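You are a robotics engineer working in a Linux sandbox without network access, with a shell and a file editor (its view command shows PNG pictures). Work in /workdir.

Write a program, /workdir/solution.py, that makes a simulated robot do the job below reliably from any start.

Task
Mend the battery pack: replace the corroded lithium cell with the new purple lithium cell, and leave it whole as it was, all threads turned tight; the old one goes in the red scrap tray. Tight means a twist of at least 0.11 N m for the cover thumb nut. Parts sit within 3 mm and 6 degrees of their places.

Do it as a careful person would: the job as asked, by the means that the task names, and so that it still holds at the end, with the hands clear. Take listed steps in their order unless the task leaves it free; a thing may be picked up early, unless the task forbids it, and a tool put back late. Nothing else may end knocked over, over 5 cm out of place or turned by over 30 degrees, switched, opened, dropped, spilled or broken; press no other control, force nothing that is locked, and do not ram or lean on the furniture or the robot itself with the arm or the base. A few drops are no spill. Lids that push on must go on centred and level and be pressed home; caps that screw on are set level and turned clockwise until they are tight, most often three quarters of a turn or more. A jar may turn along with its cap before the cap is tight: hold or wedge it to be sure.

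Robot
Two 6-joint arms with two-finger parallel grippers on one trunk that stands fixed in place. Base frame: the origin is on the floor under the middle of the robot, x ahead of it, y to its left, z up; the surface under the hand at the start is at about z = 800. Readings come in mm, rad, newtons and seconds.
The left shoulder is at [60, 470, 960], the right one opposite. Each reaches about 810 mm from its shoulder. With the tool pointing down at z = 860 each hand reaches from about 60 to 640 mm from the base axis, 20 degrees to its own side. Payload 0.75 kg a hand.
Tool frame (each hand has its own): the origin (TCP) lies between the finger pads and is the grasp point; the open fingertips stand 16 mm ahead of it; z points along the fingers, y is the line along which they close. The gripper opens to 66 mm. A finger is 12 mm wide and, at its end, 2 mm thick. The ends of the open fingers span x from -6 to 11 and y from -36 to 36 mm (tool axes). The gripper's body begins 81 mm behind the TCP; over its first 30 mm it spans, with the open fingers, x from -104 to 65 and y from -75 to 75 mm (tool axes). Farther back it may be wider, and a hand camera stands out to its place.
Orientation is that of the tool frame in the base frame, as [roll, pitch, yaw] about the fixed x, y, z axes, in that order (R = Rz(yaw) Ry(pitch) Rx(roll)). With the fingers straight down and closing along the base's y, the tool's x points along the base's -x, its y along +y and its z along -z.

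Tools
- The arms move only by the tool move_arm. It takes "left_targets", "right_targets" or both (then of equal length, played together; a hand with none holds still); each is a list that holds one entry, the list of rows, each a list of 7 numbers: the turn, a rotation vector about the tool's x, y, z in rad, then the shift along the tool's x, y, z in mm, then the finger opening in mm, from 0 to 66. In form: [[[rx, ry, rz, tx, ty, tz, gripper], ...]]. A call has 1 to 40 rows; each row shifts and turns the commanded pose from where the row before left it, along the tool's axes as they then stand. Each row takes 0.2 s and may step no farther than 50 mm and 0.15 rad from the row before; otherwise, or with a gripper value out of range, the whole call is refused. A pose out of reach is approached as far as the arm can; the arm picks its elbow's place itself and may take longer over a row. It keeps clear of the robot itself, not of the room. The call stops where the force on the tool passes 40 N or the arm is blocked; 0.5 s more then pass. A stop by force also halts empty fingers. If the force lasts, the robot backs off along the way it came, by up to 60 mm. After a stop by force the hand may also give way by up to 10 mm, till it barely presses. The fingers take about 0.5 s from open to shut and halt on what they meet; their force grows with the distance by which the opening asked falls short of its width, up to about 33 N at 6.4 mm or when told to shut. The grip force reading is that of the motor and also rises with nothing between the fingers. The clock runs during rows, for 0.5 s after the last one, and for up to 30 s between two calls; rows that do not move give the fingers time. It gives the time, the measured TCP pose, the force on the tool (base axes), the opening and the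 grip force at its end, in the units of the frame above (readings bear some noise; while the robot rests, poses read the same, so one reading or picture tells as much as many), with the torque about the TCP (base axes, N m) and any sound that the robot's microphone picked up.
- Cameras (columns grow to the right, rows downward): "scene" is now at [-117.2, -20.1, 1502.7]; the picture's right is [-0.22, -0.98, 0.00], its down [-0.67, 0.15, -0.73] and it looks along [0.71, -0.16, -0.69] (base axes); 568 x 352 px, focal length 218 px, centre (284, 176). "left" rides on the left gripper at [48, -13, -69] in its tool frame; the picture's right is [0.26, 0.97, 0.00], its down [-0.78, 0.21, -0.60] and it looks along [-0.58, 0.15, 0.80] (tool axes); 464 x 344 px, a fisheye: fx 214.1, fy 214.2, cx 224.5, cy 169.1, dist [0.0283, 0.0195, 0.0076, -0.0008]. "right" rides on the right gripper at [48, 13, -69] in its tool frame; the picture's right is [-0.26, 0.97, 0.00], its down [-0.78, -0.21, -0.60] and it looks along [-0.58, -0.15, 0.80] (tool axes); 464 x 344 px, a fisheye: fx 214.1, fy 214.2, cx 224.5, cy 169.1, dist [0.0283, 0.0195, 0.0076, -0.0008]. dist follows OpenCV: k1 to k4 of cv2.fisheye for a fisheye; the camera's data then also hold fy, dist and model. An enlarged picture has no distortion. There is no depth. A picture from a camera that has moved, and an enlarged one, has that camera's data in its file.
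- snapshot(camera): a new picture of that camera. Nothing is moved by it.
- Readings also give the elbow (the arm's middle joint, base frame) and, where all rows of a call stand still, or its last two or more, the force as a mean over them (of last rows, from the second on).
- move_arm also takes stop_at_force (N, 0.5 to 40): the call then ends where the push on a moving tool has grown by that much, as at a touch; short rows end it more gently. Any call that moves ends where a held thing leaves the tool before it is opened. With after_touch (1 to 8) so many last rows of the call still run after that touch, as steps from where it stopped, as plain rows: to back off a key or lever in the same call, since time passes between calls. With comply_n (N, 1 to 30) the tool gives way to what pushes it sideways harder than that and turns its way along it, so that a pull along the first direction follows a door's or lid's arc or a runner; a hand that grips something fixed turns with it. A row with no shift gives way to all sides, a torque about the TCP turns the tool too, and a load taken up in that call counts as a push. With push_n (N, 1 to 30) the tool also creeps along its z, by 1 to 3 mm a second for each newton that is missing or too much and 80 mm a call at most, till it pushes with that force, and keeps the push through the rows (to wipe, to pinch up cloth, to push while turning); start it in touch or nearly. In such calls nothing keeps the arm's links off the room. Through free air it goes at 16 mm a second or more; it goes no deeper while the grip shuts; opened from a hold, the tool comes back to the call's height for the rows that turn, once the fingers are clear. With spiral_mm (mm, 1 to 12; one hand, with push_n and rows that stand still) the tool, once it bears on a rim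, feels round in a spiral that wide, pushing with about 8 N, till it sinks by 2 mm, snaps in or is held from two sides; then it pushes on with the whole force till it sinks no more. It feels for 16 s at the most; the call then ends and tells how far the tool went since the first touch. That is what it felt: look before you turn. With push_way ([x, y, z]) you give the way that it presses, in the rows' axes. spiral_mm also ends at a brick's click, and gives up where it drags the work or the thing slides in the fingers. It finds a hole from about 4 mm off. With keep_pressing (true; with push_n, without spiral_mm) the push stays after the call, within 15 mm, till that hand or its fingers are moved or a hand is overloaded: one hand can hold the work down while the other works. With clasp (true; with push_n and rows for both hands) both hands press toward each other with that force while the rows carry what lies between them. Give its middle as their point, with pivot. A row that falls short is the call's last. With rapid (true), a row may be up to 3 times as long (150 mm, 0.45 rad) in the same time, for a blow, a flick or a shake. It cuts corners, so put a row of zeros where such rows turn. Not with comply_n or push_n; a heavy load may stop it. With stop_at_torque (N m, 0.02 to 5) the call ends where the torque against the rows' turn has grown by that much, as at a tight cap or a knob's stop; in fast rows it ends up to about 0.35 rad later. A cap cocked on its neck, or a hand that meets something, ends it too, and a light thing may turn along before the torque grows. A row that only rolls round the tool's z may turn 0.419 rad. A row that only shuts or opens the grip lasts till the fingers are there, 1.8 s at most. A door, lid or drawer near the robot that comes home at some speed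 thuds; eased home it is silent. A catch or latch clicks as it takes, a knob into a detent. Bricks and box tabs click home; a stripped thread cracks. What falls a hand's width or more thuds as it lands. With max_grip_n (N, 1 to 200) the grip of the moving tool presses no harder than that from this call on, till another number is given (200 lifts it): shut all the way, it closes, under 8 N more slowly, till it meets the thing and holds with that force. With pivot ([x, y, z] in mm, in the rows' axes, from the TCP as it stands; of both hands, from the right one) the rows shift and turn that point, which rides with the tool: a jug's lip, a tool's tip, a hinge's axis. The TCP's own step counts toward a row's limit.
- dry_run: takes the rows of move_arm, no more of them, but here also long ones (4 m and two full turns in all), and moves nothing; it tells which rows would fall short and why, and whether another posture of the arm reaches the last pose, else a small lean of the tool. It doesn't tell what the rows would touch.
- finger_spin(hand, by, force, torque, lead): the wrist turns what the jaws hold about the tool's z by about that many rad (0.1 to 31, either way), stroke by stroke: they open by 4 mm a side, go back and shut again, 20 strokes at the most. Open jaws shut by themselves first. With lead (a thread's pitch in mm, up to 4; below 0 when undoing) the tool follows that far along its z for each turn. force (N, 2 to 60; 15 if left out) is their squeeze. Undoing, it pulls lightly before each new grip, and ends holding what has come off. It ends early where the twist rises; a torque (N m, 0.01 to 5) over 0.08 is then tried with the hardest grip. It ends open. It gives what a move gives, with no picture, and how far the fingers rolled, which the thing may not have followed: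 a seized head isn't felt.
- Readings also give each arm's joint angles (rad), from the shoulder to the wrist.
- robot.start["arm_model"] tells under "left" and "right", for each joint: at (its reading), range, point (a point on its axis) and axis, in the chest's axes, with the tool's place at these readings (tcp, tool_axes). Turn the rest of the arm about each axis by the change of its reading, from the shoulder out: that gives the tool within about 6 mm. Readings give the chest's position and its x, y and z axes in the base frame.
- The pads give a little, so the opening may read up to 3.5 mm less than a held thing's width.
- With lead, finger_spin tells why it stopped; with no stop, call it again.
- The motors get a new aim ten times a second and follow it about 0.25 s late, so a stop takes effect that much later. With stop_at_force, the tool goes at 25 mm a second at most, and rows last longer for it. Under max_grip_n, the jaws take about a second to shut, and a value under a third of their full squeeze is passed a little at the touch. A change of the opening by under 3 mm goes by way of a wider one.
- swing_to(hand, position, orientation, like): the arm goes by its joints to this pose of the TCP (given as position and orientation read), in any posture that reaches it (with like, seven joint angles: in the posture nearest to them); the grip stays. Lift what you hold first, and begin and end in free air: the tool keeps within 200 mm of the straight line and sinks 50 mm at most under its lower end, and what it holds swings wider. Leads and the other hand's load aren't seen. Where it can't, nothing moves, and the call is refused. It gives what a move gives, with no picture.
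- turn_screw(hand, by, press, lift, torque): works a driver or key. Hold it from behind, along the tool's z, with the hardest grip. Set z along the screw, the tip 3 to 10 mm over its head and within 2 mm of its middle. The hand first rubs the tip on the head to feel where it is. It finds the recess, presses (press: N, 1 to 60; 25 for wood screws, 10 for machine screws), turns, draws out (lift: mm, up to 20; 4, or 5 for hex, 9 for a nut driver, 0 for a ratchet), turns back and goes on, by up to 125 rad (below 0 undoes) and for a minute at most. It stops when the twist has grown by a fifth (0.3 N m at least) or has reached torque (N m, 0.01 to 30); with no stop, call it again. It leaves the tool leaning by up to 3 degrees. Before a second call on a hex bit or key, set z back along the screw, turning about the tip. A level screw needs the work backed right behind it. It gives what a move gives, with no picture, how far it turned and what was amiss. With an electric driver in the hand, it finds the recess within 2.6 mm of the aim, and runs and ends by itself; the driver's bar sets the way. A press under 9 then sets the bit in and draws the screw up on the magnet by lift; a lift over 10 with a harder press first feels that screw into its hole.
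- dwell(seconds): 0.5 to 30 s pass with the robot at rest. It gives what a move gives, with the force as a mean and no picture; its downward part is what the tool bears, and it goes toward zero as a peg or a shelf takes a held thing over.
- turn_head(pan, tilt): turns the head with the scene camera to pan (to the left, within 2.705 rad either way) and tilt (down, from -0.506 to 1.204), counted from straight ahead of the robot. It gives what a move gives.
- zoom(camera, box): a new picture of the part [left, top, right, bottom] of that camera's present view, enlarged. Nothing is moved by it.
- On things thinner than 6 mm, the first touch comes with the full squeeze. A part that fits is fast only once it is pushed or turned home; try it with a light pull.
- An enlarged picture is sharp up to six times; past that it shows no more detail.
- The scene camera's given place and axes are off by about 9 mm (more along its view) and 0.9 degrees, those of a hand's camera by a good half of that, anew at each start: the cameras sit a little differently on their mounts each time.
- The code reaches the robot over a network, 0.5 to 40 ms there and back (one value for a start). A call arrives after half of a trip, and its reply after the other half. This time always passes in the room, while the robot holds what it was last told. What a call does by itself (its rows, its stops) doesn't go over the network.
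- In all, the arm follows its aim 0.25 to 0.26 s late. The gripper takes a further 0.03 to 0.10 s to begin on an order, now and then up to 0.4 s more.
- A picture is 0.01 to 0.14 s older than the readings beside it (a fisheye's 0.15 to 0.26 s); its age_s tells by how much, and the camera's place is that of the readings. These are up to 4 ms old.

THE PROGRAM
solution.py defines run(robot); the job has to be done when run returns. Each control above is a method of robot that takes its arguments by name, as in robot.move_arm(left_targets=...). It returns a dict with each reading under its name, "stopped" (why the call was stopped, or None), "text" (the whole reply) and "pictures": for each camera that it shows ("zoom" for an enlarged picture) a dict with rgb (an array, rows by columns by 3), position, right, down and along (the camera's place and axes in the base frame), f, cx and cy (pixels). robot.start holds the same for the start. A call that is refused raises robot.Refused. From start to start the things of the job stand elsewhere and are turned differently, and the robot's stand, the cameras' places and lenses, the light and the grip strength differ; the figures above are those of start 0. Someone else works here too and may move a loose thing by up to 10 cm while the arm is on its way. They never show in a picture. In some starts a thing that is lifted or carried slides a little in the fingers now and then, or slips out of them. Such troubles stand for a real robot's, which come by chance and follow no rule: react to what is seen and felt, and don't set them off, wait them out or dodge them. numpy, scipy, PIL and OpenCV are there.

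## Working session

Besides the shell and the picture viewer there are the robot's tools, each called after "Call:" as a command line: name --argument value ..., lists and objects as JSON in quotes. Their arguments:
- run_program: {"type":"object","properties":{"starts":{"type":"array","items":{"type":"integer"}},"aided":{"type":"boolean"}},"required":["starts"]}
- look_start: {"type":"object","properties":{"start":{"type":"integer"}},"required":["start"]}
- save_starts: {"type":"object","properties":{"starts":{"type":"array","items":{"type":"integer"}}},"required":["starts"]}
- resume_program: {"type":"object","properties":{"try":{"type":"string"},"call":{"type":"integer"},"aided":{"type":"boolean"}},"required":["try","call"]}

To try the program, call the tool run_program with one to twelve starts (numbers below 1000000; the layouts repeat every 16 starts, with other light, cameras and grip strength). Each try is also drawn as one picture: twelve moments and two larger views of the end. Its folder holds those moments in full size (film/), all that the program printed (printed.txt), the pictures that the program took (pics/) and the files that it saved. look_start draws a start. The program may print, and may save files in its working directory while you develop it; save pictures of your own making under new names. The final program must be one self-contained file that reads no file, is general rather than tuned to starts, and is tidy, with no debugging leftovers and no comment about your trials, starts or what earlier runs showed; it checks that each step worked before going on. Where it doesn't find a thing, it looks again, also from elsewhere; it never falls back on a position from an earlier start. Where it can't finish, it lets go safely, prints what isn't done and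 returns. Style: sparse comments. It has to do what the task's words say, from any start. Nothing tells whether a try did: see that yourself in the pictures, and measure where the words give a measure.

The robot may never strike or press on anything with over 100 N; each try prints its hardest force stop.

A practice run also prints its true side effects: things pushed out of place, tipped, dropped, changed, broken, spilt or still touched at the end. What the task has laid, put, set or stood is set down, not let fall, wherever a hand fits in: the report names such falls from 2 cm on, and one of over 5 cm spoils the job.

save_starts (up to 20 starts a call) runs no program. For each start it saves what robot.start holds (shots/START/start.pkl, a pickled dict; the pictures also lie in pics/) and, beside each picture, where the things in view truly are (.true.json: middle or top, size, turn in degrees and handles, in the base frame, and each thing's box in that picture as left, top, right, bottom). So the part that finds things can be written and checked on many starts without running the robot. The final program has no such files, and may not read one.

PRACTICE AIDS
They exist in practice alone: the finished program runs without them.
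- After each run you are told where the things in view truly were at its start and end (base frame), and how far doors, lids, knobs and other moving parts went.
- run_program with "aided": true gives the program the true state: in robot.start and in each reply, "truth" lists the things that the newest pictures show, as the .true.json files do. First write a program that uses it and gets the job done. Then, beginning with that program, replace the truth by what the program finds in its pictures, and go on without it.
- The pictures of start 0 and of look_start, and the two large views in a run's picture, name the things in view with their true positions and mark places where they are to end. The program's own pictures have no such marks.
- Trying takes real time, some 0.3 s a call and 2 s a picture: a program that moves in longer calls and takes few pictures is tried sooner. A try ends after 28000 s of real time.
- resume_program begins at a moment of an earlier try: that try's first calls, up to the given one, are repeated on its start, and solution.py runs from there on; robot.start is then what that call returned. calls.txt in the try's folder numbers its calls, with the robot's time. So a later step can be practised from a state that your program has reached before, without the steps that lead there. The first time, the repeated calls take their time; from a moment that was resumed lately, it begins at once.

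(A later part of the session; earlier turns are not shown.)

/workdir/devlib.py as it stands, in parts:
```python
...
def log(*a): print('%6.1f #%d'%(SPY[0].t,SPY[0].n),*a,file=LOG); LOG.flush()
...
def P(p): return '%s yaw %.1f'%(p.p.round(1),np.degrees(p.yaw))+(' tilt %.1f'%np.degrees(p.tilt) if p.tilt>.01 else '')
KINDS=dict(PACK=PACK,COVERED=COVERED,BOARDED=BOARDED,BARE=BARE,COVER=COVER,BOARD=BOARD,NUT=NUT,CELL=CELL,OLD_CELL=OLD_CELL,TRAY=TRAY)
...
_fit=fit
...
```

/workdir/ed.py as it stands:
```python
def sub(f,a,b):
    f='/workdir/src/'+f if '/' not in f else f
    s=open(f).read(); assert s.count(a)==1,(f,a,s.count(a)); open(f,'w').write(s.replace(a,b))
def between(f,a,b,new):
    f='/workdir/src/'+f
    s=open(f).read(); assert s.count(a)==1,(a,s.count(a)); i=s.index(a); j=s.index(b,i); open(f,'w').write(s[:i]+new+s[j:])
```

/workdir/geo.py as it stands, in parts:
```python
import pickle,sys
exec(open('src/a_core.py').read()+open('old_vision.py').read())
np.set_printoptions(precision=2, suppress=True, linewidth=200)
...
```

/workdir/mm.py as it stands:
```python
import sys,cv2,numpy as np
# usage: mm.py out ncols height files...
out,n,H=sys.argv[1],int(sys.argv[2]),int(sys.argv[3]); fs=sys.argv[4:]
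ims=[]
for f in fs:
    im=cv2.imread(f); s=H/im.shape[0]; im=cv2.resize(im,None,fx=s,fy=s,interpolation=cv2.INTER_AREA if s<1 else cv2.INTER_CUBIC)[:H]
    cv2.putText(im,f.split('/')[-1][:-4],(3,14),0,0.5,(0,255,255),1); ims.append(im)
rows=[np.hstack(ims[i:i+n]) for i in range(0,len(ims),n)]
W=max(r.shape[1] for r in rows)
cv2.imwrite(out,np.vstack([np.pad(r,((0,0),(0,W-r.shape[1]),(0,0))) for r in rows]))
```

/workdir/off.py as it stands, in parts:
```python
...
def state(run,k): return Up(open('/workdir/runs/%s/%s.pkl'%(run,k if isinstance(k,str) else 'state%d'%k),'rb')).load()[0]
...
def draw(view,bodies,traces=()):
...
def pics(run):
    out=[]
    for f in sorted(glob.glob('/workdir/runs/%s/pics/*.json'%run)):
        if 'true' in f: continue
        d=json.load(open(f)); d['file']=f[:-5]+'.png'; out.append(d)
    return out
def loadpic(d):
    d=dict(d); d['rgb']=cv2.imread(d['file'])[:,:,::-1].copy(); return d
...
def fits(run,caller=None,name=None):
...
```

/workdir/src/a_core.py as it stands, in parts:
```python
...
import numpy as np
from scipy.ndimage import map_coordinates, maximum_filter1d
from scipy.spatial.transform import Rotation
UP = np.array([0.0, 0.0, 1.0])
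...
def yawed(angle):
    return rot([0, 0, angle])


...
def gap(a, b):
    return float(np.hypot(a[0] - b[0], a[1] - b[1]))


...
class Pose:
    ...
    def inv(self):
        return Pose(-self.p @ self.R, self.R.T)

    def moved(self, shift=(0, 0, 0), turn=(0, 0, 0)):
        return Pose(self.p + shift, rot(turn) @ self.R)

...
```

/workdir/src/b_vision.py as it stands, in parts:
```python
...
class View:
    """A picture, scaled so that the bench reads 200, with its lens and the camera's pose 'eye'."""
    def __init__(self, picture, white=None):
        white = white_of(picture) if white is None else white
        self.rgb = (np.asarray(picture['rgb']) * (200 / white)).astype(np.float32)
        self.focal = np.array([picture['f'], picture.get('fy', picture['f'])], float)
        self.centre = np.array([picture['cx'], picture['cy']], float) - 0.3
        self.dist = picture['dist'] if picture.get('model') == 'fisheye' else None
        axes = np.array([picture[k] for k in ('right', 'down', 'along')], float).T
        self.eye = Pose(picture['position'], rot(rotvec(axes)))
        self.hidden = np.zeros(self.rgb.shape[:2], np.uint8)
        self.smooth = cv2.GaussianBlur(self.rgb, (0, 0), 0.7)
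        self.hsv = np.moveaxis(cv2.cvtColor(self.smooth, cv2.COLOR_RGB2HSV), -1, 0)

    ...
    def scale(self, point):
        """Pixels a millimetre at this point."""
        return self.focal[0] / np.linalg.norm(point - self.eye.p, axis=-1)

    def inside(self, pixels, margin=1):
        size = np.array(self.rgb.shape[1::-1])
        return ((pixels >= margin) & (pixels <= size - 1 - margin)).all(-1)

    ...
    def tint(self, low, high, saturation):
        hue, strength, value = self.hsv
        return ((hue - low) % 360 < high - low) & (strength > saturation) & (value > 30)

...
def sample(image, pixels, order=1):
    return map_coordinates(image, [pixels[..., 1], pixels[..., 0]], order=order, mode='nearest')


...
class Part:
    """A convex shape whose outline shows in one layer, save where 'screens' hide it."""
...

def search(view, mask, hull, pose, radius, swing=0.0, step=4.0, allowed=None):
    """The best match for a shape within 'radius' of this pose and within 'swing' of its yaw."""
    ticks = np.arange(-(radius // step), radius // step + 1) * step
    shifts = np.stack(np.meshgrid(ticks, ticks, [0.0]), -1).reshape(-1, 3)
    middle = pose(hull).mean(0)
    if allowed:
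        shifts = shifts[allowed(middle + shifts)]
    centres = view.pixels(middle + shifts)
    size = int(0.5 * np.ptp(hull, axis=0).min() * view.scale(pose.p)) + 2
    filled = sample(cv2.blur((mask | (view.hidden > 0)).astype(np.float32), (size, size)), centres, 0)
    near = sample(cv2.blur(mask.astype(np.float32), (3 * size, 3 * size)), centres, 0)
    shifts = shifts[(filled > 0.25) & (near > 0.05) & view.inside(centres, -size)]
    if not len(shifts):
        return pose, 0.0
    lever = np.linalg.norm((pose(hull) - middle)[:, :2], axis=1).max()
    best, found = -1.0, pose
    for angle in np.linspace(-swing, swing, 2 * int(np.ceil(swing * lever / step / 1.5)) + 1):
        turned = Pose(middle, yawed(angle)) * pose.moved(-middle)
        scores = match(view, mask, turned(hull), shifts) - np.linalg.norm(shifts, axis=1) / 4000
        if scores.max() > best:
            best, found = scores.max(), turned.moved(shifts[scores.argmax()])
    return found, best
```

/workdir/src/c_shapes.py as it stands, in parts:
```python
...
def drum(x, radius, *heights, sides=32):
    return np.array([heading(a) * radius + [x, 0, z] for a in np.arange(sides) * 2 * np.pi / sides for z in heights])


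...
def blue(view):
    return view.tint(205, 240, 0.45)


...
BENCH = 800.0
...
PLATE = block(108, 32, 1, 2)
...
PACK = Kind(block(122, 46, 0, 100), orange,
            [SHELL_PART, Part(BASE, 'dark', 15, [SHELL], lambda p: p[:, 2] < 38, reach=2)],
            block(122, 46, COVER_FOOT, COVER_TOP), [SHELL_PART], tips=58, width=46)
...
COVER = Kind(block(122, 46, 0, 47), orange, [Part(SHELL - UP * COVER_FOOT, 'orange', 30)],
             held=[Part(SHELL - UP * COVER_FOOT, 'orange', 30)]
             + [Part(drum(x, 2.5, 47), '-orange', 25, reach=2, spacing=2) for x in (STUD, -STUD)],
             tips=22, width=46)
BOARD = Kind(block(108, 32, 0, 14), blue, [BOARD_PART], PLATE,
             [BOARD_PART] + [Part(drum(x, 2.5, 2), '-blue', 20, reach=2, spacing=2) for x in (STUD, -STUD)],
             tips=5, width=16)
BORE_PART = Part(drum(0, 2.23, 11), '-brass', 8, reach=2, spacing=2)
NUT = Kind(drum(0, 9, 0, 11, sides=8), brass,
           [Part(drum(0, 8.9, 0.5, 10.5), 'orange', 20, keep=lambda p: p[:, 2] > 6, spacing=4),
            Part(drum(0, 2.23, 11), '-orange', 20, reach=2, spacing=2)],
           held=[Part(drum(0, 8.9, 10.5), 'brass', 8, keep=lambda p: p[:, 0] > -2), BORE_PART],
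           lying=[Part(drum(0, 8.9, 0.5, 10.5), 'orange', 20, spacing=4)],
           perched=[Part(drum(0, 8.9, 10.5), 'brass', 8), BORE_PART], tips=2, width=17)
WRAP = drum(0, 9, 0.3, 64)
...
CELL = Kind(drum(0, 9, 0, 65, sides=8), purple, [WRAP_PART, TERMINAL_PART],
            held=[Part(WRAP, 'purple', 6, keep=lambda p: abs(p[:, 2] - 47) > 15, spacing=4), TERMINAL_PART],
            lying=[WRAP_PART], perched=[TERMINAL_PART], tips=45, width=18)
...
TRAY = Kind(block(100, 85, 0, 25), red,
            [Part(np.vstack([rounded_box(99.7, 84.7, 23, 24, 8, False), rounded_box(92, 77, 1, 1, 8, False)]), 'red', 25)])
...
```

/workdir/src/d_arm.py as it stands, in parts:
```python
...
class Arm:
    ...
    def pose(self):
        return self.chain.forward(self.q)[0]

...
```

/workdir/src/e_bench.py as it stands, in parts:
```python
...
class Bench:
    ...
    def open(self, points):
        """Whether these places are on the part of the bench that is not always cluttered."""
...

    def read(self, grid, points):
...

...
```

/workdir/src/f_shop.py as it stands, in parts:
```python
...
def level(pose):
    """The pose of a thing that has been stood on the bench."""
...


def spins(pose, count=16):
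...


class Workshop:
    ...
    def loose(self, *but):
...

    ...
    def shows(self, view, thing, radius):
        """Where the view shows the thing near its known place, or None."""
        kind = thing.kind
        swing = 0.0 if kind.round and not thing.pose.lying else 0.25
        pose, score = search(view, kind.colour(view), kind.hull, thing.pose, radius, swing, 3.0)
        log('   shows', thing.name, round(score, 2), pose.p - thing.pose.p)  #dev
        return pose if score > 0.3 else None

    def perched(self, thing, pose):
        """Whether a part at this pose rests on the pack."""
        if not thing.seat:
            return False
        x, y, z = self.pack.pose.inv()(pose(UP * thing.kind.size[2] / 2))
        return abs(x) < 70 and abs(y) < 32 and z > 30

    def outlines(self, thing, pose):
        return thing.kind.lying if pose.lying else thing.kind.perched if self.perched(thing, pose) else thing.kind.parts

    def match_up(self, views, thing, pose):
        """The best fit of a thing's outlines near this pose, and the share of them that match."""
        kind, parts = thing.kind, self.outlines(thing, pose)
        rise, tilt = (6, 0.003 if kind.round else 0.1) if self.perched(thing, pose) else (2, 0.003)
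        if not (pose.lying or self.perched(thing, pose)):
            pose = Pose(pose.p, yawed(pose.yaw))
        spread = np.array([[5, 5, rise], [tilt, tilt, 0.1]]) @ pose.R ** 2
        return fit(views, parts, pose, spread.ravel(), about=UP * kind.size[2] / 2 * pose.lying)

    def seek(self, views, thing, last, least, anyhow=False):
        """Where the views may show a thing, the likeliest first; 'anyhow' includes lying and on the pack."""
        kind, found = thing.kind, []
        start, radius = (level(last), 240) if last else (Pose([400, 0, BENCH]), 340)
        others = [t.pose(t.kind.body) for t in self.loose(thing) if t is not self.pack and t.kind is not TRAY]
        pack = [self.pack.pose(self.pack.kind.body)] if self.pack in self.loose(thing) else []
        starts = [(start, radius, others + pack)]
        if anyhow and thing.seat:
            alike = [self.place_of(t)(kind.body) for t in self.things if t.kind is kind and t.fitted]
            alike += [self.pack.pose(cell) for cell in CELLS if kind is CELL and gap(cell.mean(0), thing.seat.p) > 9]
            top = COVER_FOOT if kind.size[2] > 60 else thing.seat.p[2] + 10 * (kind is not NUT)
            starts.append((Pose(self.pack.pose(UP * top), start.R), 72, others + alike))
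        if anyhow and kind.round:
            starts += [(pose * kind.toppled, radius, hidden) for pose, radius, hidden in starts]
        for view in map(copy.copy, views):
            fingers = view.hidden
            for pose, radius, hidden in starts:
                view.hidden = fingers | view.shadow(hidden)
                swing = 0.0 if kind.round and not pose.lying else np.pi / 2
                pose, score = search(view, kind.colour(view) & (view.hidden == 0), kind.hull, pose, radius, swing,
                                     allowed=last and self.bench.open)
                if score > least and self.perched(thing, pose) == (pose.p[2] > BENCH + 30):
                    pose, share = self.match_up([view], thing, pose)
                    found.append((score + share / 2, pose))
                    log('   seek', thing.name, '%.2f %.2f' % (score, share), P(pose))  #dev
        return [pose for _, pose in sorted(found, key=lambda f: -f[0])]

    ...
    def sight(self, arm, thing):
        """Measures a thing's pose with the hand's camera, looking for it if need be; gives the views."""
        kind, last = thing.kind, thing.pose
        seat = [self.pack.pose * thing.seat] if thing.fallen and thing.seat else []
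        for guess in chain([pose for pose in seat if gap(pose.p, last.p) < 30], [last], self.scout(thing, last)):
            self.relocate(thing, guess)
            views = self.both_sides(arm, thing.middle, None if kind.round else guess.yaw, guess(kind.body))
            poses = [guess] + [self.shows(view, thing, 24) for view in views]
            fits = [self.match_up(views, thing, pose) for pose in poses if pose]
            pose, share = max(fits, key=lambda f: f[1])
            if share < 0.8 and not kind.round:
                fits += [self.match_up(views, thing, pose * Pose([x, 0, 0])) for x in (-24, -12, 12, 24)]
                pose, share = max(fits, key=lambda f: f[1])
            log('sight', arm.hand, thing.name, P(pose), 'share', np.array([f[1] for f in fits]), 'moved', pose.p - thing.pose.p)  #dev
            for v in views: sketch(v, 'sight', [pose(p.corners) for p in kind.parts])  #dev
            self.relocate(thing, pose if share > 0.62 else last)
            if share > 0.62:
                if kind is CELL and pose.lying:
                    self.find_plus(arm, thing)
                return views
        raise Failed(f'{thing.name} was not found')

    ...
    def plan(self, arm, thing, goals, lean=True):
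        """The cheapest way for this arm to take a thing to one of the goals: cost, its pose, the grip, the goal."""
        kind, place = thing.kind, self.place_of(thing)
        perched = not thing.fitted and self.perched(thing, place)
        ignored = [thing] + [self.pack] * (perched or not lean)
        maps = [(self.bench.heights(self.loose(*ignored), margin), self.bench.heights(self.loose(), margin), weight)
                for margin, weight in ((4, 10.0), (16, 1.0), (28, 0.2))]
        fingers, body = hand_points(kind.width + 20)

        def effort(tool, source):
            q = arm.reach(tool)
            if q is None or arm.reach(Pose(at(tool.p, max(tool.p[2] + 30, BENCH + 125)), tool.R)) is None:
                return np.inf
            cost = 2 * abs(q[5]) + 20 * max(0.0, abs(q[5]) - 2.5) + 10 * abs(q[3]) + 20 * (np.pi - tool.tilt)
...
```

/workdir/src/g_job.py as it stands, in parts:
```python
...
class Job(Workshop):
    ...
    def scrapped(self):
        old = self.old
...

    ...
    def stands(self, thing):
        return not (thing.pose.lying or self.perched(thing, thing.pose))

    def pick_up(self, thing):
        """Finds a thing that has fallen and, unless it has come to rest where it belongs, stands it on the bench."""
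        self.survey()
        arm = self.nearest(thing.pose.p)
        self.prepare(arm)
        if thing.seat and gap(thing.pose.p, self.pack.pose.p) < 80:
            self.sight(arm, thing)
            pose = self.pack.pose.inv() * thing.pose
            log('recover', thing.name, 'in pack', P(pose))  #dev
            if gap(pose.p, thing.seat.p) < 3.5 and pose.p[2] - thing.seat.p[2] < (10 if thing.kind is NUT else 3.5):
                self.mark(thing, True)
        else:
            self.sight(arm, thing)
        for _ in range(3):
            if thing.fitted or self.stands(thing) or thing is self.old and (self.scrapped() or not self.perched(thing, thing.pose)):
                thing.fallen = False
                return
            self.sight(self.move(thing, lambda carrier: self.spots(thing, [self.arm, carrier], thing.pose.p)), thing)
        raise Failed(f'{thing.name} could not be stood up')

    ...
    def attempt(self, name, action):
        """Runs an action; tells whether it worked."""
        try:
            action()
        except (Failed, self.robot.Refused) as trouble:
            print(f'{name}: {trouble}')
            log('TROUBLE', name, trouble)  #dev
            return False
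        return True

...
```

```bash
cd /workdir && python3 - <<'E'
from ed import *
between('f_shop.py','    def perched(self','    def outlines(','''    def support(self, thing, pose):
        """The pack or the loose cover, where a part at this pose rests on one of them."""
        for base in self.loose(thing):
            x, y, z = base.pose.inv()(pose(UP * thing.kind.size[2] / 2))
            if thing.seat and (base is self.pack or base.kind is COVER) and abs(x) < 70 and abs(y) < 32 and z > 30:
                return base
        return None

''')
sub('f_shop.py','''        return thing.kind.lying if pose.lying else thing.kind.perched if self.perched(thing, pose) else thing.kind.parts
''','''        kind = thing.kind
        return kind.lying if pose.lying else kind.perched if self.support(thing, pose) else kind.parts
''')
sub('f_shop.py','''        kind, parts = thing.kind, self.outlines(thing, pose)
        rise, tilt = (6, 0.003 if kind.round else 0.1) if self.perched(thing, pose) else (2, 0.003)
        if not (pose.lying or self.perched(thing, pose)):
''','''        kind, parts, perched = thing.kind, self.outlines(thing, pose), self.support(thing, pose)
        rise, tilt = (6, 0.003 if kind.round else 0.1) if perched else (2, 0.003)
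        if not (pose.lying or perched):
''')
sub('f_shop.py','''72, others + alike))
''','''72, others + alike))
            starts += [(Pose(t.pose(UP * COVER.size[2]), start.R), 72, pack) for t in self.loose(thing) if t.kind is COVER]
''')
sub('f_shop.py','''self.perched(thing, pose) == (pose.p[2] > BENCH + 30)''','''bool(self.support(thing, pose)) == (pose.p[2] > BENCH + 30)''')
sub('f_shop.py',"""'anyhow' includes lying and on the pack.""","""'anyhow' includes lying and perched.""")
sub('f_shop.py','''        perched = not thing.fitted and self.perched(thing, place)
        ignored = [thing] + [self.pack] * (perched or not lean)
''','''        perched = not thing.fitted and self.support(thing, place)
        ignored = thing, perched, None if lean else self.pack
''')
sub('g_job.py','thing.pose.lying or self.perched(thing, thing.pose))','thing.pose.lying or self.support(thing, thing.pose))')
sub('g_job.py','''            if thing.fitted or self.stands(thing) or thing is self.old and (self.scrapped() or not self.perched(thing, thing.pose)):
''','''            if thing.fitted or self.stands(thing) or thing is self.old and not self.support(thing, thing.pose):
''')
sub('g_job.py','''        except (Failed, self.robot.Refused) as trouble:
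            print(f'{name}: {trouble}')
            log('TROUBLE', name, trouble)  #dev
''','''        except Exception as trouble:
            print(f'{name}: {trouble}')
            log('TROUBLE', name, trouble, '' if isinstance(trouble, Failed) else traceback.format_exc())  #dev
''')
E
grep -n "perched" src/*.py | cut -c1-150; grep -a "sight left thumb nut 2\|seek thumb" runs/036_start50/log.txt | head -20; ls runs/036_start50/k02[6-9]* runs/036_start50/k03[0-6]*
```

```text
src/c_shapes.py:75:    that show as it stands on the bench; others may show while it is held, lying or perched on the pack.
src/c_shapes.py:78:    def __init__(self, body, colour, parts, hull=None, held=None, lying=None, perched=None, tips=0.0, width=0.0):
src/c_shapes.py:81:        self.held, self.lying, self.perched = held or parts, lying, perched or parts
src/c_shapes.py:128:           perched=[Part(drum(0, 8.9, 10.5), 'brass', 8), BORE_PART], tips=2, width=17)
src/c_shapes.py:134:            lying=[WRAP_PART], perched=[TERMINAL_PART], tips=45, width=18)
src/f_shop.py:83:        return kind.lying if pose.lying else kind.perched if self.support(thing, pose) else kind.parts
src/f_shop.py:87:        kind, parts, perched = thing.kind, self.outlines(thing, pose), self.support(thing, pose)
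src/f_shop.py:88:        rise, tilt = (6, 0.003 if kind.round else 0.1) if perched else (2, 0.003)
src/f_shop.py:89:        if not (pose.lying or perched):
src/f_shop.py:95:        """Where the views may show a thing, the likeliest first; 'anyhow' includes lying and perched."""
src/f_shop.py:283:        perched = not thing.fitted and self.support(thing, place)
src/f_shop.py:284:        ignored = thing, perched, None if lean else self.pack
src/f_shop.py:301:        elif perched and not place.lying:
src/f_shop.py:306:        leans = [1.57, 1.05, 0.85] if place.lying else [0, 0.3, 0.55, 0.8, 1.05] if lean and not perched else [0]
 326.3 #271 sight left thumb nut 2 [389.6 110.1 890.1] yaw 54.3 share [0.19 0.17 0.17] moved [-0.49  1.25  0.94]
 332.4 #278 sight left thumb nut 2 [383.6 112.9 800.2] yaw 116.0 share [0.06 0.05] moved [-5.62  3.37  0.2 ]
 339.1 #286    seek thumb nut 2 0.76 0.34 [384.1 117.2 887.7] yaw 118.0
 339.1 #286    seek thumb nut 2 0.87 0.29 [383.1 115.3 899. ] yaw 148.3 tilt 90.0
 339.1 #286    seek thumb nut 2 0.75 0.19 [384.2 115.7 883. ] yaw 116.0
 339.1 #286    seek thumb nut 2 0.82 0.24 [382.  110.3 902.4] yaw 114.0 tilt 90.0
 344.8 #293 sight left thumb nut 2 [382.1 117.1 909.6] yaw 145.7 tilt 90.0 share [0.43 0.42 0.4 ] moved [-1.07  1.75 10.63]
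 350.9 #300 sight left thumb nut 2 [383.1 117.9 889. ] yaw 118.0 share [0.24 0.24 0.24] moved [-1.    0.72  1.26]
 356.6 #303    seek thumb nut 2 0.31 0.31 [385.4 121.2 885.8] yaw 116.9
 356.6 #303    seek thumb nut 2 0.46 0.62 [396.1 105.7 908.2] yaw -65.4 tilt 90.0
 365.5 #310 sight left thumb nut 2 [391.9 114.1 909.4] yaw -40.1 tilt 90.2 share [0.11 0.21 0.28] moved [-4.19  8.35  1.25]
 371.4 #317 sight left thumb nut 2 [383.3 117.8 888.4] yaw 116.5 share [0.22 0.15 0.25] moved [-2.12 -3.38  2.57]
 377.6 #324    seek thumb nut 2 0.81 0.34 [385.  119.6 883.4] yaw 117.1
 377.6 #324    seek thumb nut 2 0.84 0.33 [390.1 120.7 900.2] yaw 179.5 tilt 90.0
 377.6 #324    seek thumb nut 2 0.69 0.28 [383.9 117.5 885. ] yaw 116.8
 377.6 #324    seek thumb nut 2 0.87 0.53 [385.1 108.4 907. ] yaw -32.6 tilt 90.0
 384.4 #332 sight left thumb nut 2 [390.2 112.6 899.3] yaw 135.1 tilt 90.0 share [0.29 0.36 0.3 ] moved [ 5.06  4.23 -7.72]
 390.2 #339 sight left thumb nut 2 [391.2 115.5 900.6] yaw -14.0 tilt 90.0 share [0.12 0.16 0.16] moved [ 1.16 -5.16  0.45]
 395.9 #346 sight left thumb nut 2 [383.5 117.4 887. ] yaw 115.8 share [0.17 0.23 0.23] moved [-1.58 -2.17  3.67]
 402.6 #353    seek thumb nut 2 0.39 0.22 [389.6 110.  887. ] yaw 116.9
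runs/036_start50/k0264_025_survey.jpg
runs/036_start50/k0271_026_sight.jpg
runs/036_start50/k0271_027_sight.jpg
runs/036_start50/k0278_028_sight.jpg
runs/036_start50/k0278_029_sight.jpg
runs/036_start50/k0293_030_sight.jpg
runs/036_start50/k0293_031_sight.jpg
runs/036_start50/k0300_032_sight.jpg
runs/036_start50/k0300_033_sight.jpg
runs/036_start50/k0303_034_survey.jpg
runs/036_start50/k0310_035_sight.jpg
runs/036_start50/k0310_036_sight.jpg
runs/036_start50/k0317_037_sight.jpg
runs/036_start50/k0317_038_sight.jpg
runs/036_start50/k0332_039_sight.jpg
runs/036_start50/k0332_040_sight.jpg
runs/036_start50/k0339_041_sight.jpg
runs/036_start50/k0339_042_sight.jpg
runs/036_start50/k0346_043_sight.jpg
runs/036_start50/k0346_044_sight.jpg
runs/036_start50/k0360_045_sight.jpg
runs/036_start50/k0360_046_sight.jpg
runs/036_start50/k0367_047_sight.jpg
runs/036_start50/k0367_048_sight.jpg
```

```bash
cd /workdir && cat > /tmp/t.py <<'E'
exec(open('/workdir/off.py').read())
ims=[]
seen=set()
for r in fits('036_start50',('sight',),('NUT.lying','NUT.perched','NUT.parts')):
    if r.n in seen or r.n>420: continue
    seen.add(r.n)
    if r.n not in (271,293,300,332): continue
    best=[]
    for shape,name in ((np.vstack([drum(0,8.9,3.3,10.7),drum(0,5,0)]),'asym'),(drum(0,8.9,1.5,9.5),'sym')):
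      for yaw in np.arange(12)*np.pi/6:
        p=Pose([384,117,889],yawed(yaw))*NUT.toppled
        parts=[Part(shape,'brass',8,spacing=4)]
        spread=np.array([[5,5,3],[0.003,0.003,0.3]])@p.R**2
        q,s=_fit(r.views,parts,p,spread.ravel(),about=UP*5.5)
        best.append((round(s,2),name,round(np.degrees(np.arctan2(q.R[1,2],q.R[0,2]))),q(UP*5.5).round(1),q,shape))
    for name in ('asym','sym'):
        b=sorted([b for b in best if b[1]==name],key=lambda b:-b[0])
        print(r.n,[x[:4] for x in b[:5]])
        if name=='asym':
            for v in r.views:
                cv2.imwrite('/tmp/n%d.png'%len(ims),draw(v,[b[0][4](b[0][5])])); ims.append('/tmp/n%d.png'%len(ims))
os.system('python3 mm.py /tmp/m.png 4 380 '+' '.join(ims))
E
python3 /tmp/t.py
```

```text
271 [(np.float64(0.72), 'asym', 136, array([385.4, 116.1, 897.5])), (np.float64(0.71), 'asym', 136, array([385.4, 116.1, 897.3])), (np.float64(0.7), 'asym', 136, array([385.4, 116.1, 897.3])), (np.float64(0.55), 'asym', -45, array([385.1, 115.7, 899.8])), (np.float64(0.52), 'asym', -46, array([384.8, 115.5, 900.4]))]
271 [(np.float64(0.66), 'sym', 136, array([384.6, 116.9, 897.3])), (np.float64(0.66), 'sym', 136, array([384.6, 116.9, 897.3])), (np.float64(0.66), 'sym', -44, array([384.6, 116.9, 897.3])), (np.float64(0.66), 'sym', -44, array([384.6, 116.9, 897.3])), (np.float64(0.36), 'sym', 39, array([382.9, 118.1, 898.1]))]
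293 [(np.float64(0.65), 'asym', 136, array([385.3, 116. , 897.5])), (np.float64(0.64), 'asym', 136, array([385.3, 116. , 897.4])), (np.float64(0.54), 'asym', -41, array([385.1, 115.8, 898.4])), (np.float64(0.53), 'asym', -47, array([385.1, 115.8, 897.5])), (np.float64(0.5), 'asym', -41, array([385.1, 115.8, 898. ]))]
293 [(np.float64(0.63), 'sym', 136, array([384.3, 116.7, 898.9])), (np.float64(0.63), 'sym', -44, array([384.3, 116.7, 898.9])), (np.float64(0.62), 'sym', 136, array([384.5, 116.9, 897.5])), (np.float64(0.62), 'sym', -44, array([384.5, 116.9, 897.5])), (np.float64(0.39), 'sym', 42, array([383. , 117.8, 897. ]))]
300 [(np.float64(0.76), 'asym', 137, array([385.5, 116. , 897.5])), (np.float64(0.76), 'asym', 137, array([385.5, 116. , 897.5])), (np.float64(0.59), 'asym', 133, array([385.2, 115.8, 898.7])), (np.float64(0.58), 'asym', -43, array([385.4, 115.8, 898. ])), (np.float64(0.57), 'asym', -40, array([385.2, 115.6, 899.2]))]
300 [(np.float64(0.76), 'sym', 137, array([384.6, 116.8, 897.7])), (np.float64(0.76), 'sym', 137, array([384.6, 116.8, 897.7])), (np.float64(0.76), 'sym', -43, array([384.6, 116.8, 897.7])), (np.float64(0.76), 'sym', -43, array([384.6, 116.8, 897.7])), (np.float64(0.37), 'sym', 42, array([382.7, 117.8, 898.3]))]
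332 [(np.float64(0.77), 'asym', 136, array([385.4, 115.7, 897.3])), (np.float64(0.77), 'asym', 136, array([385.4, 115.7, 897.3])), (np.float64(0.61), 'asym', -42, array([385.3, 115.4, 898. ])), (np.float64(0.59), 'asym', -41, array([385.2, 115.4, 898.5])), (np.float64(0.48), 'asym', -45, array([384.3, 114.5, 897.4]))]
332 [(np.float64(0.76), 'sym', 136, array([384.5, 116.5, 897.3])), (np.float64(0.76), 'sym', 136, array([384.5, 116.5, 897.3])), (np.float64(0.76), 'sym', -44, array([384.5, 116.5, 897.3])), (np.float64(0.76), 'sym', -44, array([384.5, 116.5, 897.3])), (np.float64(0.35), 'sym', 37, array([383.2, 117.9, 896.3]))]
```

View /tmp/m.png

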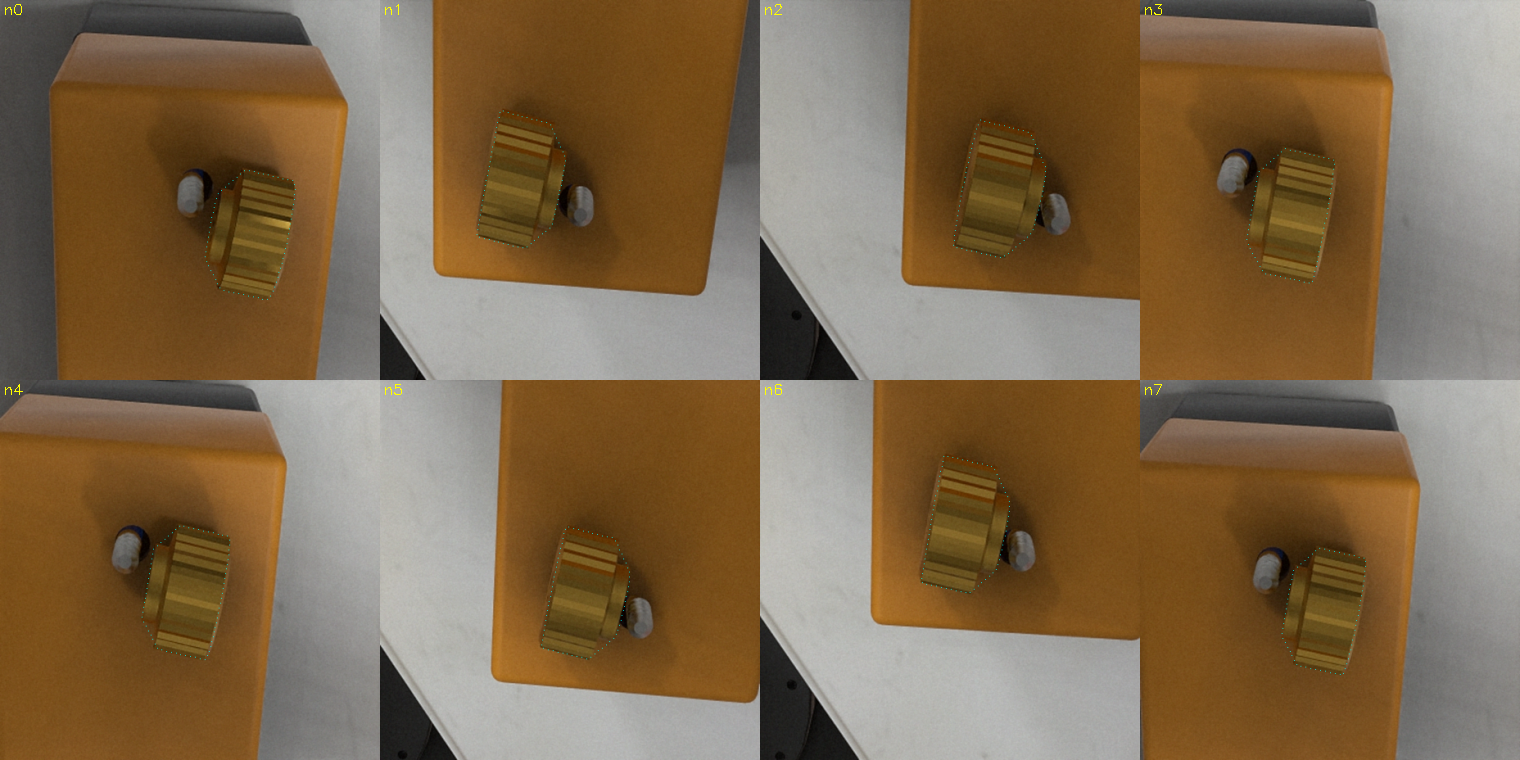

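```bash
cd /workdir && python3 - <<'E'
from ed import *
sub('c_shapes.py','''           lying=[Part(drum(0, 8.9, 0.5, 10.5), 'orange', 20, spacing=4)],
''','''           lying=[Part(KNURL, 'brass', 8, [COLLAR], spacing=4), Part(COLLAR, 'brass', 8, [KNURL], spacing=2)],
''')
sub('c_shapes.py','''BORE_PART = ''','''KNURL, COLLAR = drum(0, 8.9, 3.2, 10.8), drum(0, 5.2, 0.2, 3.2)
BORE_PART = ''')
sub('f_shop.py','''            if share < 0.8 and not kind.round:
                fits += [self.match_up(views, thing, pose * Pose([x, 0, 0])) for x in (-24, -12, 12, 24)]
                pose, share = max(fits, key=lambda f: f[1])
''','''            if share < 0.8 and not kind.round:
                fits += [self.match_up(views, thing, pose * Pose([x, 0, 0])) for x in (-24, -12, 12, 24)]
            if kind is NUT and pose.lying:
                middle = Pose(pose(UP * NUT.size[2] / 2))
                fits += [self.match_up(views, thing, turn * middle.inv() * pose) for turn in spins(middle, 12)]
            pose, share = max(fits, key=lambda f: f[1])
''')
E
cat > /tmp/t.py <<'E'
exec(open('/workdir/off.py').read())
job=state('036_start50','trouble257')
nut=job.nuts[1]
seen=set()
for r in fits('036_start50',('sight',),('NUT.lying','NUT.perched','NUT.parts')):
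    if r.n in seen or r.n>420: continue
    seen.add(r.n)
    if r.n not in (271,293,300,332,339): continue
    c=job.seek(r.views,nut,nut.pose,0.25,True)
    print(r.n,[P(p) for p in c])
    for pose in c[:2]:
        if not pose.lying: continue
        pose,share=job.match_up(r.views,nut,pose)
        middle = Pose(pose(UP * NUT.size[2] / 2))
        f=[job.match_up(r.views, nut, turn * middle.inv() * pose) for turn in spins(middle, 12)]
        print('   ',round(share,2),[(round(float(s),2),round(np.degrees(np.arctan2(q.R[1,2],q.R[0,2]))),q(UP*5.5).round(1).tolist()) for q,s in sorted(f,key=lambda f:-f[1])[:5]])
job=state('036_start48','trouble356')
seen=set()
for r in fits('036_start48',('sight',),('BOARD.parts',)):
    if r.n in seen or r.n>420 or r.n<356: continue
    seen.add(r.n)
    job.board.pose=level(job.arms[0].pose*job.board.grip) if job.board.grip else job.board.pose; job.board.grip=None
    c=job.seek(r.views,job.board,job.board.pose,0.25,True)
    print(r.n,[(P(p),job.match_up(r.views,job.board,p)[1].round(2)) for p in c])
E
python3 /tmp/t.py
```

```text
271 ['[380.1 119.8 896.5] yaw -53.5 tilt 90.0', '[381.  119.5 889. ] yaw 120.4 tilt 90.0', '[387.9 118.5 878.9] yaw -3.5', '[380.4 113.1 870.3] yaw 7.2']
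    0.52 [(0.74, 136, [385.5, 116.1, 897.5]), (0.69, 137, [384.8, 115.2, 900.4]), (0.61, -42, [384.1, 114.5, 902.5]), (0.58, -48, [385.4, 116.3, 898.3]), (0.4, 51, [381.7, 116.7, 898.0])]
    0.61 [(0.71, 136, [385.5, 116.0, 897.4]), (0.71, 136, [385.6, 116.0, 897.5]), (0.58, -47, [385.4, 116.4, 898.2]), (0.46, -33, [384.2, 115.0, 902.1]), (0.44, -56, [385.1, 116.4, 898.4])]
293 ['[381.4 119.9 899.1] yaw -49.8 tilt 89.9', '[378.3 112.4 866.2] yaw 108.8 tilt 90.0', '[387.7 118.5 878.5] yaw 8.9', '[380.8 110.6 865.4] yaw 3.0']
    0.44 [(0.76, 136, [385.4, 115.9, 897.5]), (0.73, 135, [385.2, 115.6, 898.2]), (0.64, 141, [385.3, 116.1, 897.8]), (0.48, -40, [385.0, 115.7, 897.9]), (0.48, -36, [383.2, 113.8, 898.0])]
    0.28 [(0.35, 131, [382.3, 107.7, 870.0]), (0.3, 136, [382.2, 107.0, 867.2]), (0.3, 59, [379.6, 109.0, 873.8]), (0.29, -91, [381.6, 109.7, 870.7]), (0.28, -42, [380.9, 107.5, 869.0])]
300 ['[378.8 116.5 896. ] yaw -42.0 tilt 89.9', '[383.3 122.8 889.7] yaw 121.1 tilt 90.0', '[387.3 119.  867.5] yaw 5.9', '[381.  112.5 874.3] yaw -7.1']
    0.58 [(0.84, 136, [385.5, 115.8, 897.5]), (0.75, 139, [385.5, 116.0, 898.3]), (0.64, -45, [385.5, 116.1, 898.0]), (0.59, -42, [383.2, 113.4, 898.5]), (0.54, 135, [383.2, 113.5, 898.3])]
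    0.64 [(0.84, 136, [385.5, 115.8, 897.6]), (0.83, 136, [385.6, 115.9, 897.6]), (0.82, 136, [385.6, 115.9, 897.7]), (0.64, -44, [385.5, 116.1, 898.0]), (0.48, 53, [381.9, 116.6, 898.1])]
332 ['[382.3 120.9 894.9] yaw 73.6 tilt 90.0', '[380.5 117.8 884.3] yaw -60.5 tilt 90.0', '[386.7 120.5 866.5] yaw 5.6', '[380.6 111.6 866.3] yaw 3.6']
    0.59 [(0.84, 136, [385.5, 115.6, 897.2]), (0.82, 136, [385.6, 115.6, 897.3]), (0.79, 136, [385.2, 115.2, 898.1]), (0.58, -43, [385.5, 115.8, 897.7]), (0.51, -53, [385.2, 115.9, 897.8])]
    0.57 [(0.84, 136, [385.5, 115.6, 897.2]), (0.82, 136, [385.6, 115.6, 897.3]), (0.58, -44, [385.5, 115.8, 897.7]), (0.42, -55, [385.2, 115.8, 897.8]), (0.41, 45, [382.2, 115.5, 898.2])]
339 ['[381.7 119.8 898.7] yaw -53.8 tilt 89.9', '[379.  114.1 874.2] yaw -60.7 tilt 90.0', '[386.5 119.1 866.9] yaw -7.7', '[381.8 112.9 876.5] yaw -8.7']
    0.54 [(0.74, 136, [385.7, 115.7, 897.7]), (0.73, 137, [385.7, 115.8, 897.9]), (0.68, 136, [385.3, 115.3, 898.9]), (0.55, -42, [385.6, 115.9, 898.0]), (0.53, -48, [385.5, 115.8, 898.1])]
    0.21 [(0.41, 132, [382.4, 108.3, 874.3]), (0.37, 137, [381.7, 106.7, 868.2]), (0.31, 47, [379.2, 108.6, 874.6]), (0.31, -45, [381.1, 108.0, 876.7]), (0.3, 58, [379.1, 108.4, 874.3])]
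370 [('[396.  317.2 846.5] yaw -10.5 tilt 1.5', np.float64(0.56)), ('[387.9 317.5 846.4] yaw -10.1 tilt 0.8', np.float64(0.64)), ('[282.1 345.5 802.7] yaw -10.4', np.float64(0.2)), ('[411.7 296.1 800. ] yaw 34.2', np.float64(0.02))]
385 [('[399.8 316.1 846.3] yaw -10.7 tilt 2.2', np.float64(0.6)), ('[404.2 314.5 846.5] yaw -9.3 tilt 3.3', np.float64(0.59)), ('[286.5 342.1 804.2] yaw -10.4', np.float64(0.17)), ('[410.6 294.  799.9] yaw 26.4', np.float64(0.04))]
392 [('[368.2 322.3 846.7] yaw -10.0 tilt 1.5', np.float64(0.73)), ('[303.1 351.4 805.4] yaw -10.1', np.float64(0.45)), ('[371.9 320.8 846.8] yaw -10.6 tilt 1.3', np.float64(0.69)), ('[403.7 312.  800.5] yaw 32.8', np.float64(0.02))]
402 [('[371.2 320.7 847.2] yaw -10.9 tilt 1.8', np.float64(0.63)), ('[286.9 319.1 803.8] yaw -10.4', np.float64(0.34)), ('[396.3 313.1 847.5] yaw -67.8 tilt 1.1', np.float64(0.04)), ('[389.6 333.4 800.1] yaw -74.4', np.float64(0.03))]
417 [('[395.9 316.7 846.8] yaw -10.4 tilt 0.9', np.float64(0.84)), ('[391.9 313.1 847.4] yaw 25.0', np.float64(0.07)), ('[332.3 302.7 801.4] yaw -27.6', np.float64(0.07)), ('[345.1 334.3 800.7] yaw -32.5', np.float64(0.05))]
```

```bash
cd /workdir && cat > /tmp/t.py <<'E'
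exec(open('/workdir/off.py').read())
job=state('036_start48','trouble356')
seen=set(); ims=[]
job.board.pose=level(job.arms[0].pose*job.board.grip); job.board.grip=None
for r in fits('036_start48',('sight',),('BOARD.parts',)):
    if r.n in seen or r.n>420 or r.n<356: continue
    seen.add(r.n)
    c=job.seek(r.views,job.board,job.board.pose,0.25,True)
    for v in r.views:
        cv2.imwrite('/tmp/n%d.png'%len(ims),draw(v,[c[0](PLATE),job.cover.pose(COVER.body)])); ims.append('/tmp/n%d.png'%len(ims))
os.system('python3 mm.py /tmp/m.png 4 300 '+' '.join(ims[:8]))
print(P(job.cover.pose))
E
python3 /tmp/t.py
```

```text
[384.  284.9 800.5] yaw -59.8
```

View /tmp/m.png

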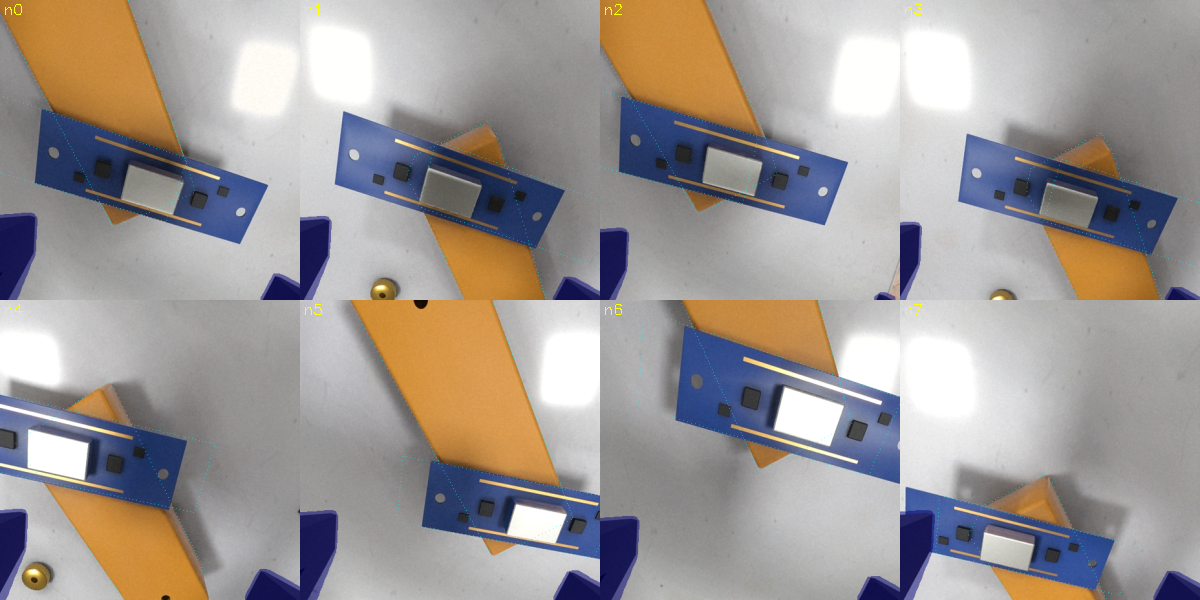

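```bash
cd /workdir && python3 - <<'E'
from ed import *
between('b_vision.py','    size = int(0.5 * np.ptp(hull','    if not len(shifts)','''    size = int(np.median(np.ptp(hull, axis=0)) * view.scale(pose.p)) + 2
    filled, seen = (sample(cv2.blur(image.astype(np.float32), (size, size)), centres, 0)
                    for image in (mask | (view.hidden > 0), mask))
    shifts = shifts[(filled > 0.22) & (seen > 0.05) & view.inside(centres, -size // 3)]
''')
E
python3 /tmp/t.py
cat > /tmp/t2.py <<'E'
exec(open('/workdir/off.py').read())
src=open('/workdir/old/src_pre037/b_vision.py').read()
src=src[src.index('def search('):].replace('def search(','def search0(')
exec(src)
import collections
res=collections.defaultdict(list); T=[0,0]
for run in sys.argv[1:]:
  seen=set()
  for r in fits(run,('sight',)):
    if r.n in seen: continue
    seen.add(r.n)
    kind=KINDS[r.name.split('.')[0]]
    for v in r.views:
        out=[]
        for k,f in enumerate((search0,search)):
            t=time.time()
            p,s=f(v,kind.colour(v),kind.hull,r.result.moved([10,-8,0]),24,0 if kind.round else .25,3.0); T[k]+=time.time()-t
            out+=[gap(p.p,r.result.p),s]
        res[r.name].append(out)
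for k,v in res.items():
    v=np.array(v); print(k,len(v),'old err',np.percentile(v[:,0],[50,100]).round(1),'score',v[:,1].min().round(2),'new err',np.percentile(v[:,2],[50,100]).round(1),v[:,3].min().round(2))
print(T)
# scene
for d in sorted(glob.glob('/workdir/runs/03[012]*')):
    P_=[p for p in pics(os.path.basename(d))]
    z=[p for p in P_ if p['position'][2]>1400 and p['f']>300][0]
    v=View(loadpic(z)); o=[]
    for kind in (PACK,TRAY,CELL):
        a,b=[f(v,kind.colour(v),kind.hull,Pose([400,0,BENCH]),340,0 if kind.round else np.pi/2) for f in (search0,search)]
        o.append('%.1f %.2f %.2f'%(gap(a[0].p,b[0].p),a[1],b[1]))
    print(os.path.basename(d),o)
E
python3 /tmp/t2.py 032_start41 032_start43 031_start35 031_start42
```

```text
[384.  284.9 800.5] yaw -59.8
PACK.parts 74 old err [ 1.4 12.1] score 0.68 new err [ 1.4 12.1] 0.68
BOARDED.parts 16 old err [ 4.7 29.7] score 0.5 new err [ 4.7 29.7] 0.5
BARE.parts 24 old err [1.8 2.2] score 0.54 new err [1.8 2.2] 0.54
OLD_CELL.parts 14 old err [ 2.2 15.7] score 0.75 new err [ 2.2 15.7] 0.75
TRAY.parts 8 old err [ 1.8 12.2] score 0.56 new err [1.4 2.2] 0.89
CELL.parts 14 old err [2.2 7.1] score 0.38 new err [2.2 8.2] 0.38
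BOARD.parts 8 old err [32.5 34.9] score 0.42 new err [25.  34.9] 0.42
COVER.parts 8 old err [1.8 2.8] score 0.75 new err [1.8 2.8] 0.75
NUT.parts 18 old err [2.2 2.2] score 0.77 new err [2.2 2.2] 0.77
[13.621938705444336, 13.73891019821167]
030_start32 ['0.0 0.78 0.78', '0.0 0.72 0.72', '0.0 0.71 0.71']
030_start33 ['0.0 0.77 0.77', '0.0 0.68 0.68', '0.0 0.73 0.73']
030_start34 ['0.0 0.67 0.67', '0.0 0.77 0.77', '0.0 0.74 0.74']
030_start36 ['0.0 0.84 0.84', '0.0 0.63 0.63', '0.0 0.65 0.65']
031_start35 ['0.0 0.76 0.76', '0.0 0.65 0.65', '0.0 0.61 0.61']
031_start37 ['0.0 0.76 0.76', '0.0 0.72 0.72', '0.0 0.77 0.77']
031_start38 ['0.0 0.75 0.75', '0.0 0.70 0.70', '0.0 0.70 0.70']
031_start39 ['0.0 0.69 0.69', '0.0 0.58 0.58', '0.0 0.76 0.76']
031_start42 ['0.0 0.76 0.76', '0.0 0.59 0.59', '0.0 0.66 0.66']
031_start45 ['0.0 0.79 0.79', '0.0 0.77 0.77', '0.0 0.75 0.75']
031_start46 ['0.0 0.82 0.82', '0.0 0.63 0.63', '0.0 0.71 0.71']
031_start47 ['0.0 0.68 0.68', '0.0 0.68 0.68', '0.0 0.69 0.69']
032_start40 ['0.0 0.77 0.77', '0.0 0.65 0.65', '0.0 0.56 0.56']
032_start41 ['0.0 0.66 0.66', '0.0 0.64 0.64', '0.0 0.72 0.72']
032_start43 ['0.0 0.69 0.69', '0.0 0.64 0.64', '0.0 0.64 0.64']
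032_start44 ['0.0 0.79 0.79', '0.0 0.82 0.82', '0.0 0.78 0.78']
```

View /tmp/m.png

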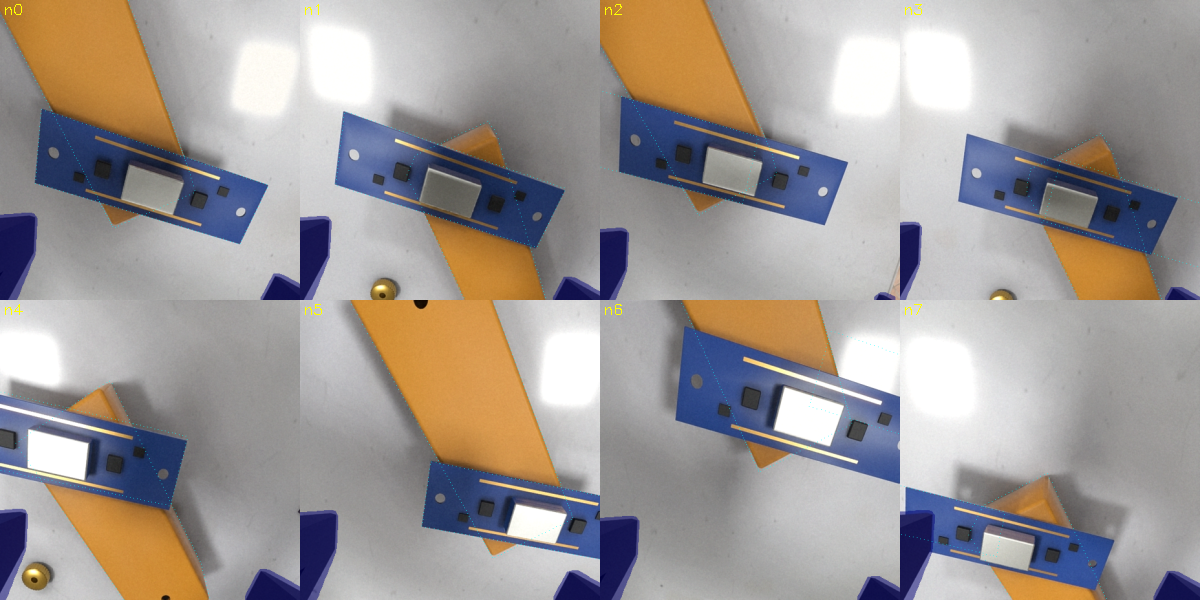

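```bash
cd /workdir && python3 - <<'E'
from ed import *
sub('c_shapes.py','''    return view.tint(205, 240, 0.45)
''','''    return binary_fill_holes(view.tint(205, 240, 0.45))
''')
sub('a_core.py','import map_coordinates,','import binary_fill_holes, map_coordinates,')
E
cat > /tmp/t2.py <<'E'
exec(open('/workdir/off.py').read())
ims=[]
for run in sys.argv[1:]:
  seen=set()
  for r in fits(run,('sight',),('BOARD.parts','BOARDED.parts')):
    if r.n in seen: continue
    seen.add(r.n)
    kind=KINDS[r.name.split('.')[0]]
    o=[]
    for v in r.views:
        p,s=search(v,kind.colour(v),kind.hull,r.result.moved([10,-8,0]),24,.25,3.0)
        o+=[round(gap(p.p,r.result.p),1),round(float(s),2)]
        if kind is BOARD:
            im=draw(v,[p(PLATE)]).copy(); im[kind.colour(v)]//=2
            cv2.imwrite('/tmp/n%d.png'%len(ims),im); ims.append('/tmp/n%d.png'%len(ims))
    print(run,r.name,o)
os.system('python3 mm.py /tmp/m.png 4 300 '+' '.join(ims[:8]))
E
python3 /tmp/t2.py 032_start41 032_start43 031_start35 031_start42
```

```text
032_start41 BOARDED.parts [1.4, 0.9, 29.7, 0.55]
032_start41 BOARD.parts [34.0, 0.48, 34.0, 0.53]
032_start41 BOARDED.parts [1.4, 0.9, 17.0, 0.56]
032_start43 BOARDED.parts [1.4, 0.76, 19.6, 0.55]
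032_start43 BOARD.parts [1.4, 1.0, 16.0, 0.47]
032_start43 BOARDED.parts [1.4, 0.76, 8.1, 0.52]
031_start35 BOARDED.parts [1.4, 0.85, 13.6, 0.56]
031_start35 BOARD.parts [1.4, 1.0, 32.2, 0.52]
031_start35 BOARDED.parts [1.4, 0.93, 13.6, 0.52]
031_start42 BOARDED.parts [1.4, 0.89, 12.8, 0.5]
031_start42 BOARD.parts [34.0, 0.51, 1.4, 1.0]
031_start42 BOARDED.parts [1.4, 0.93, 19.0, 0.61]
```

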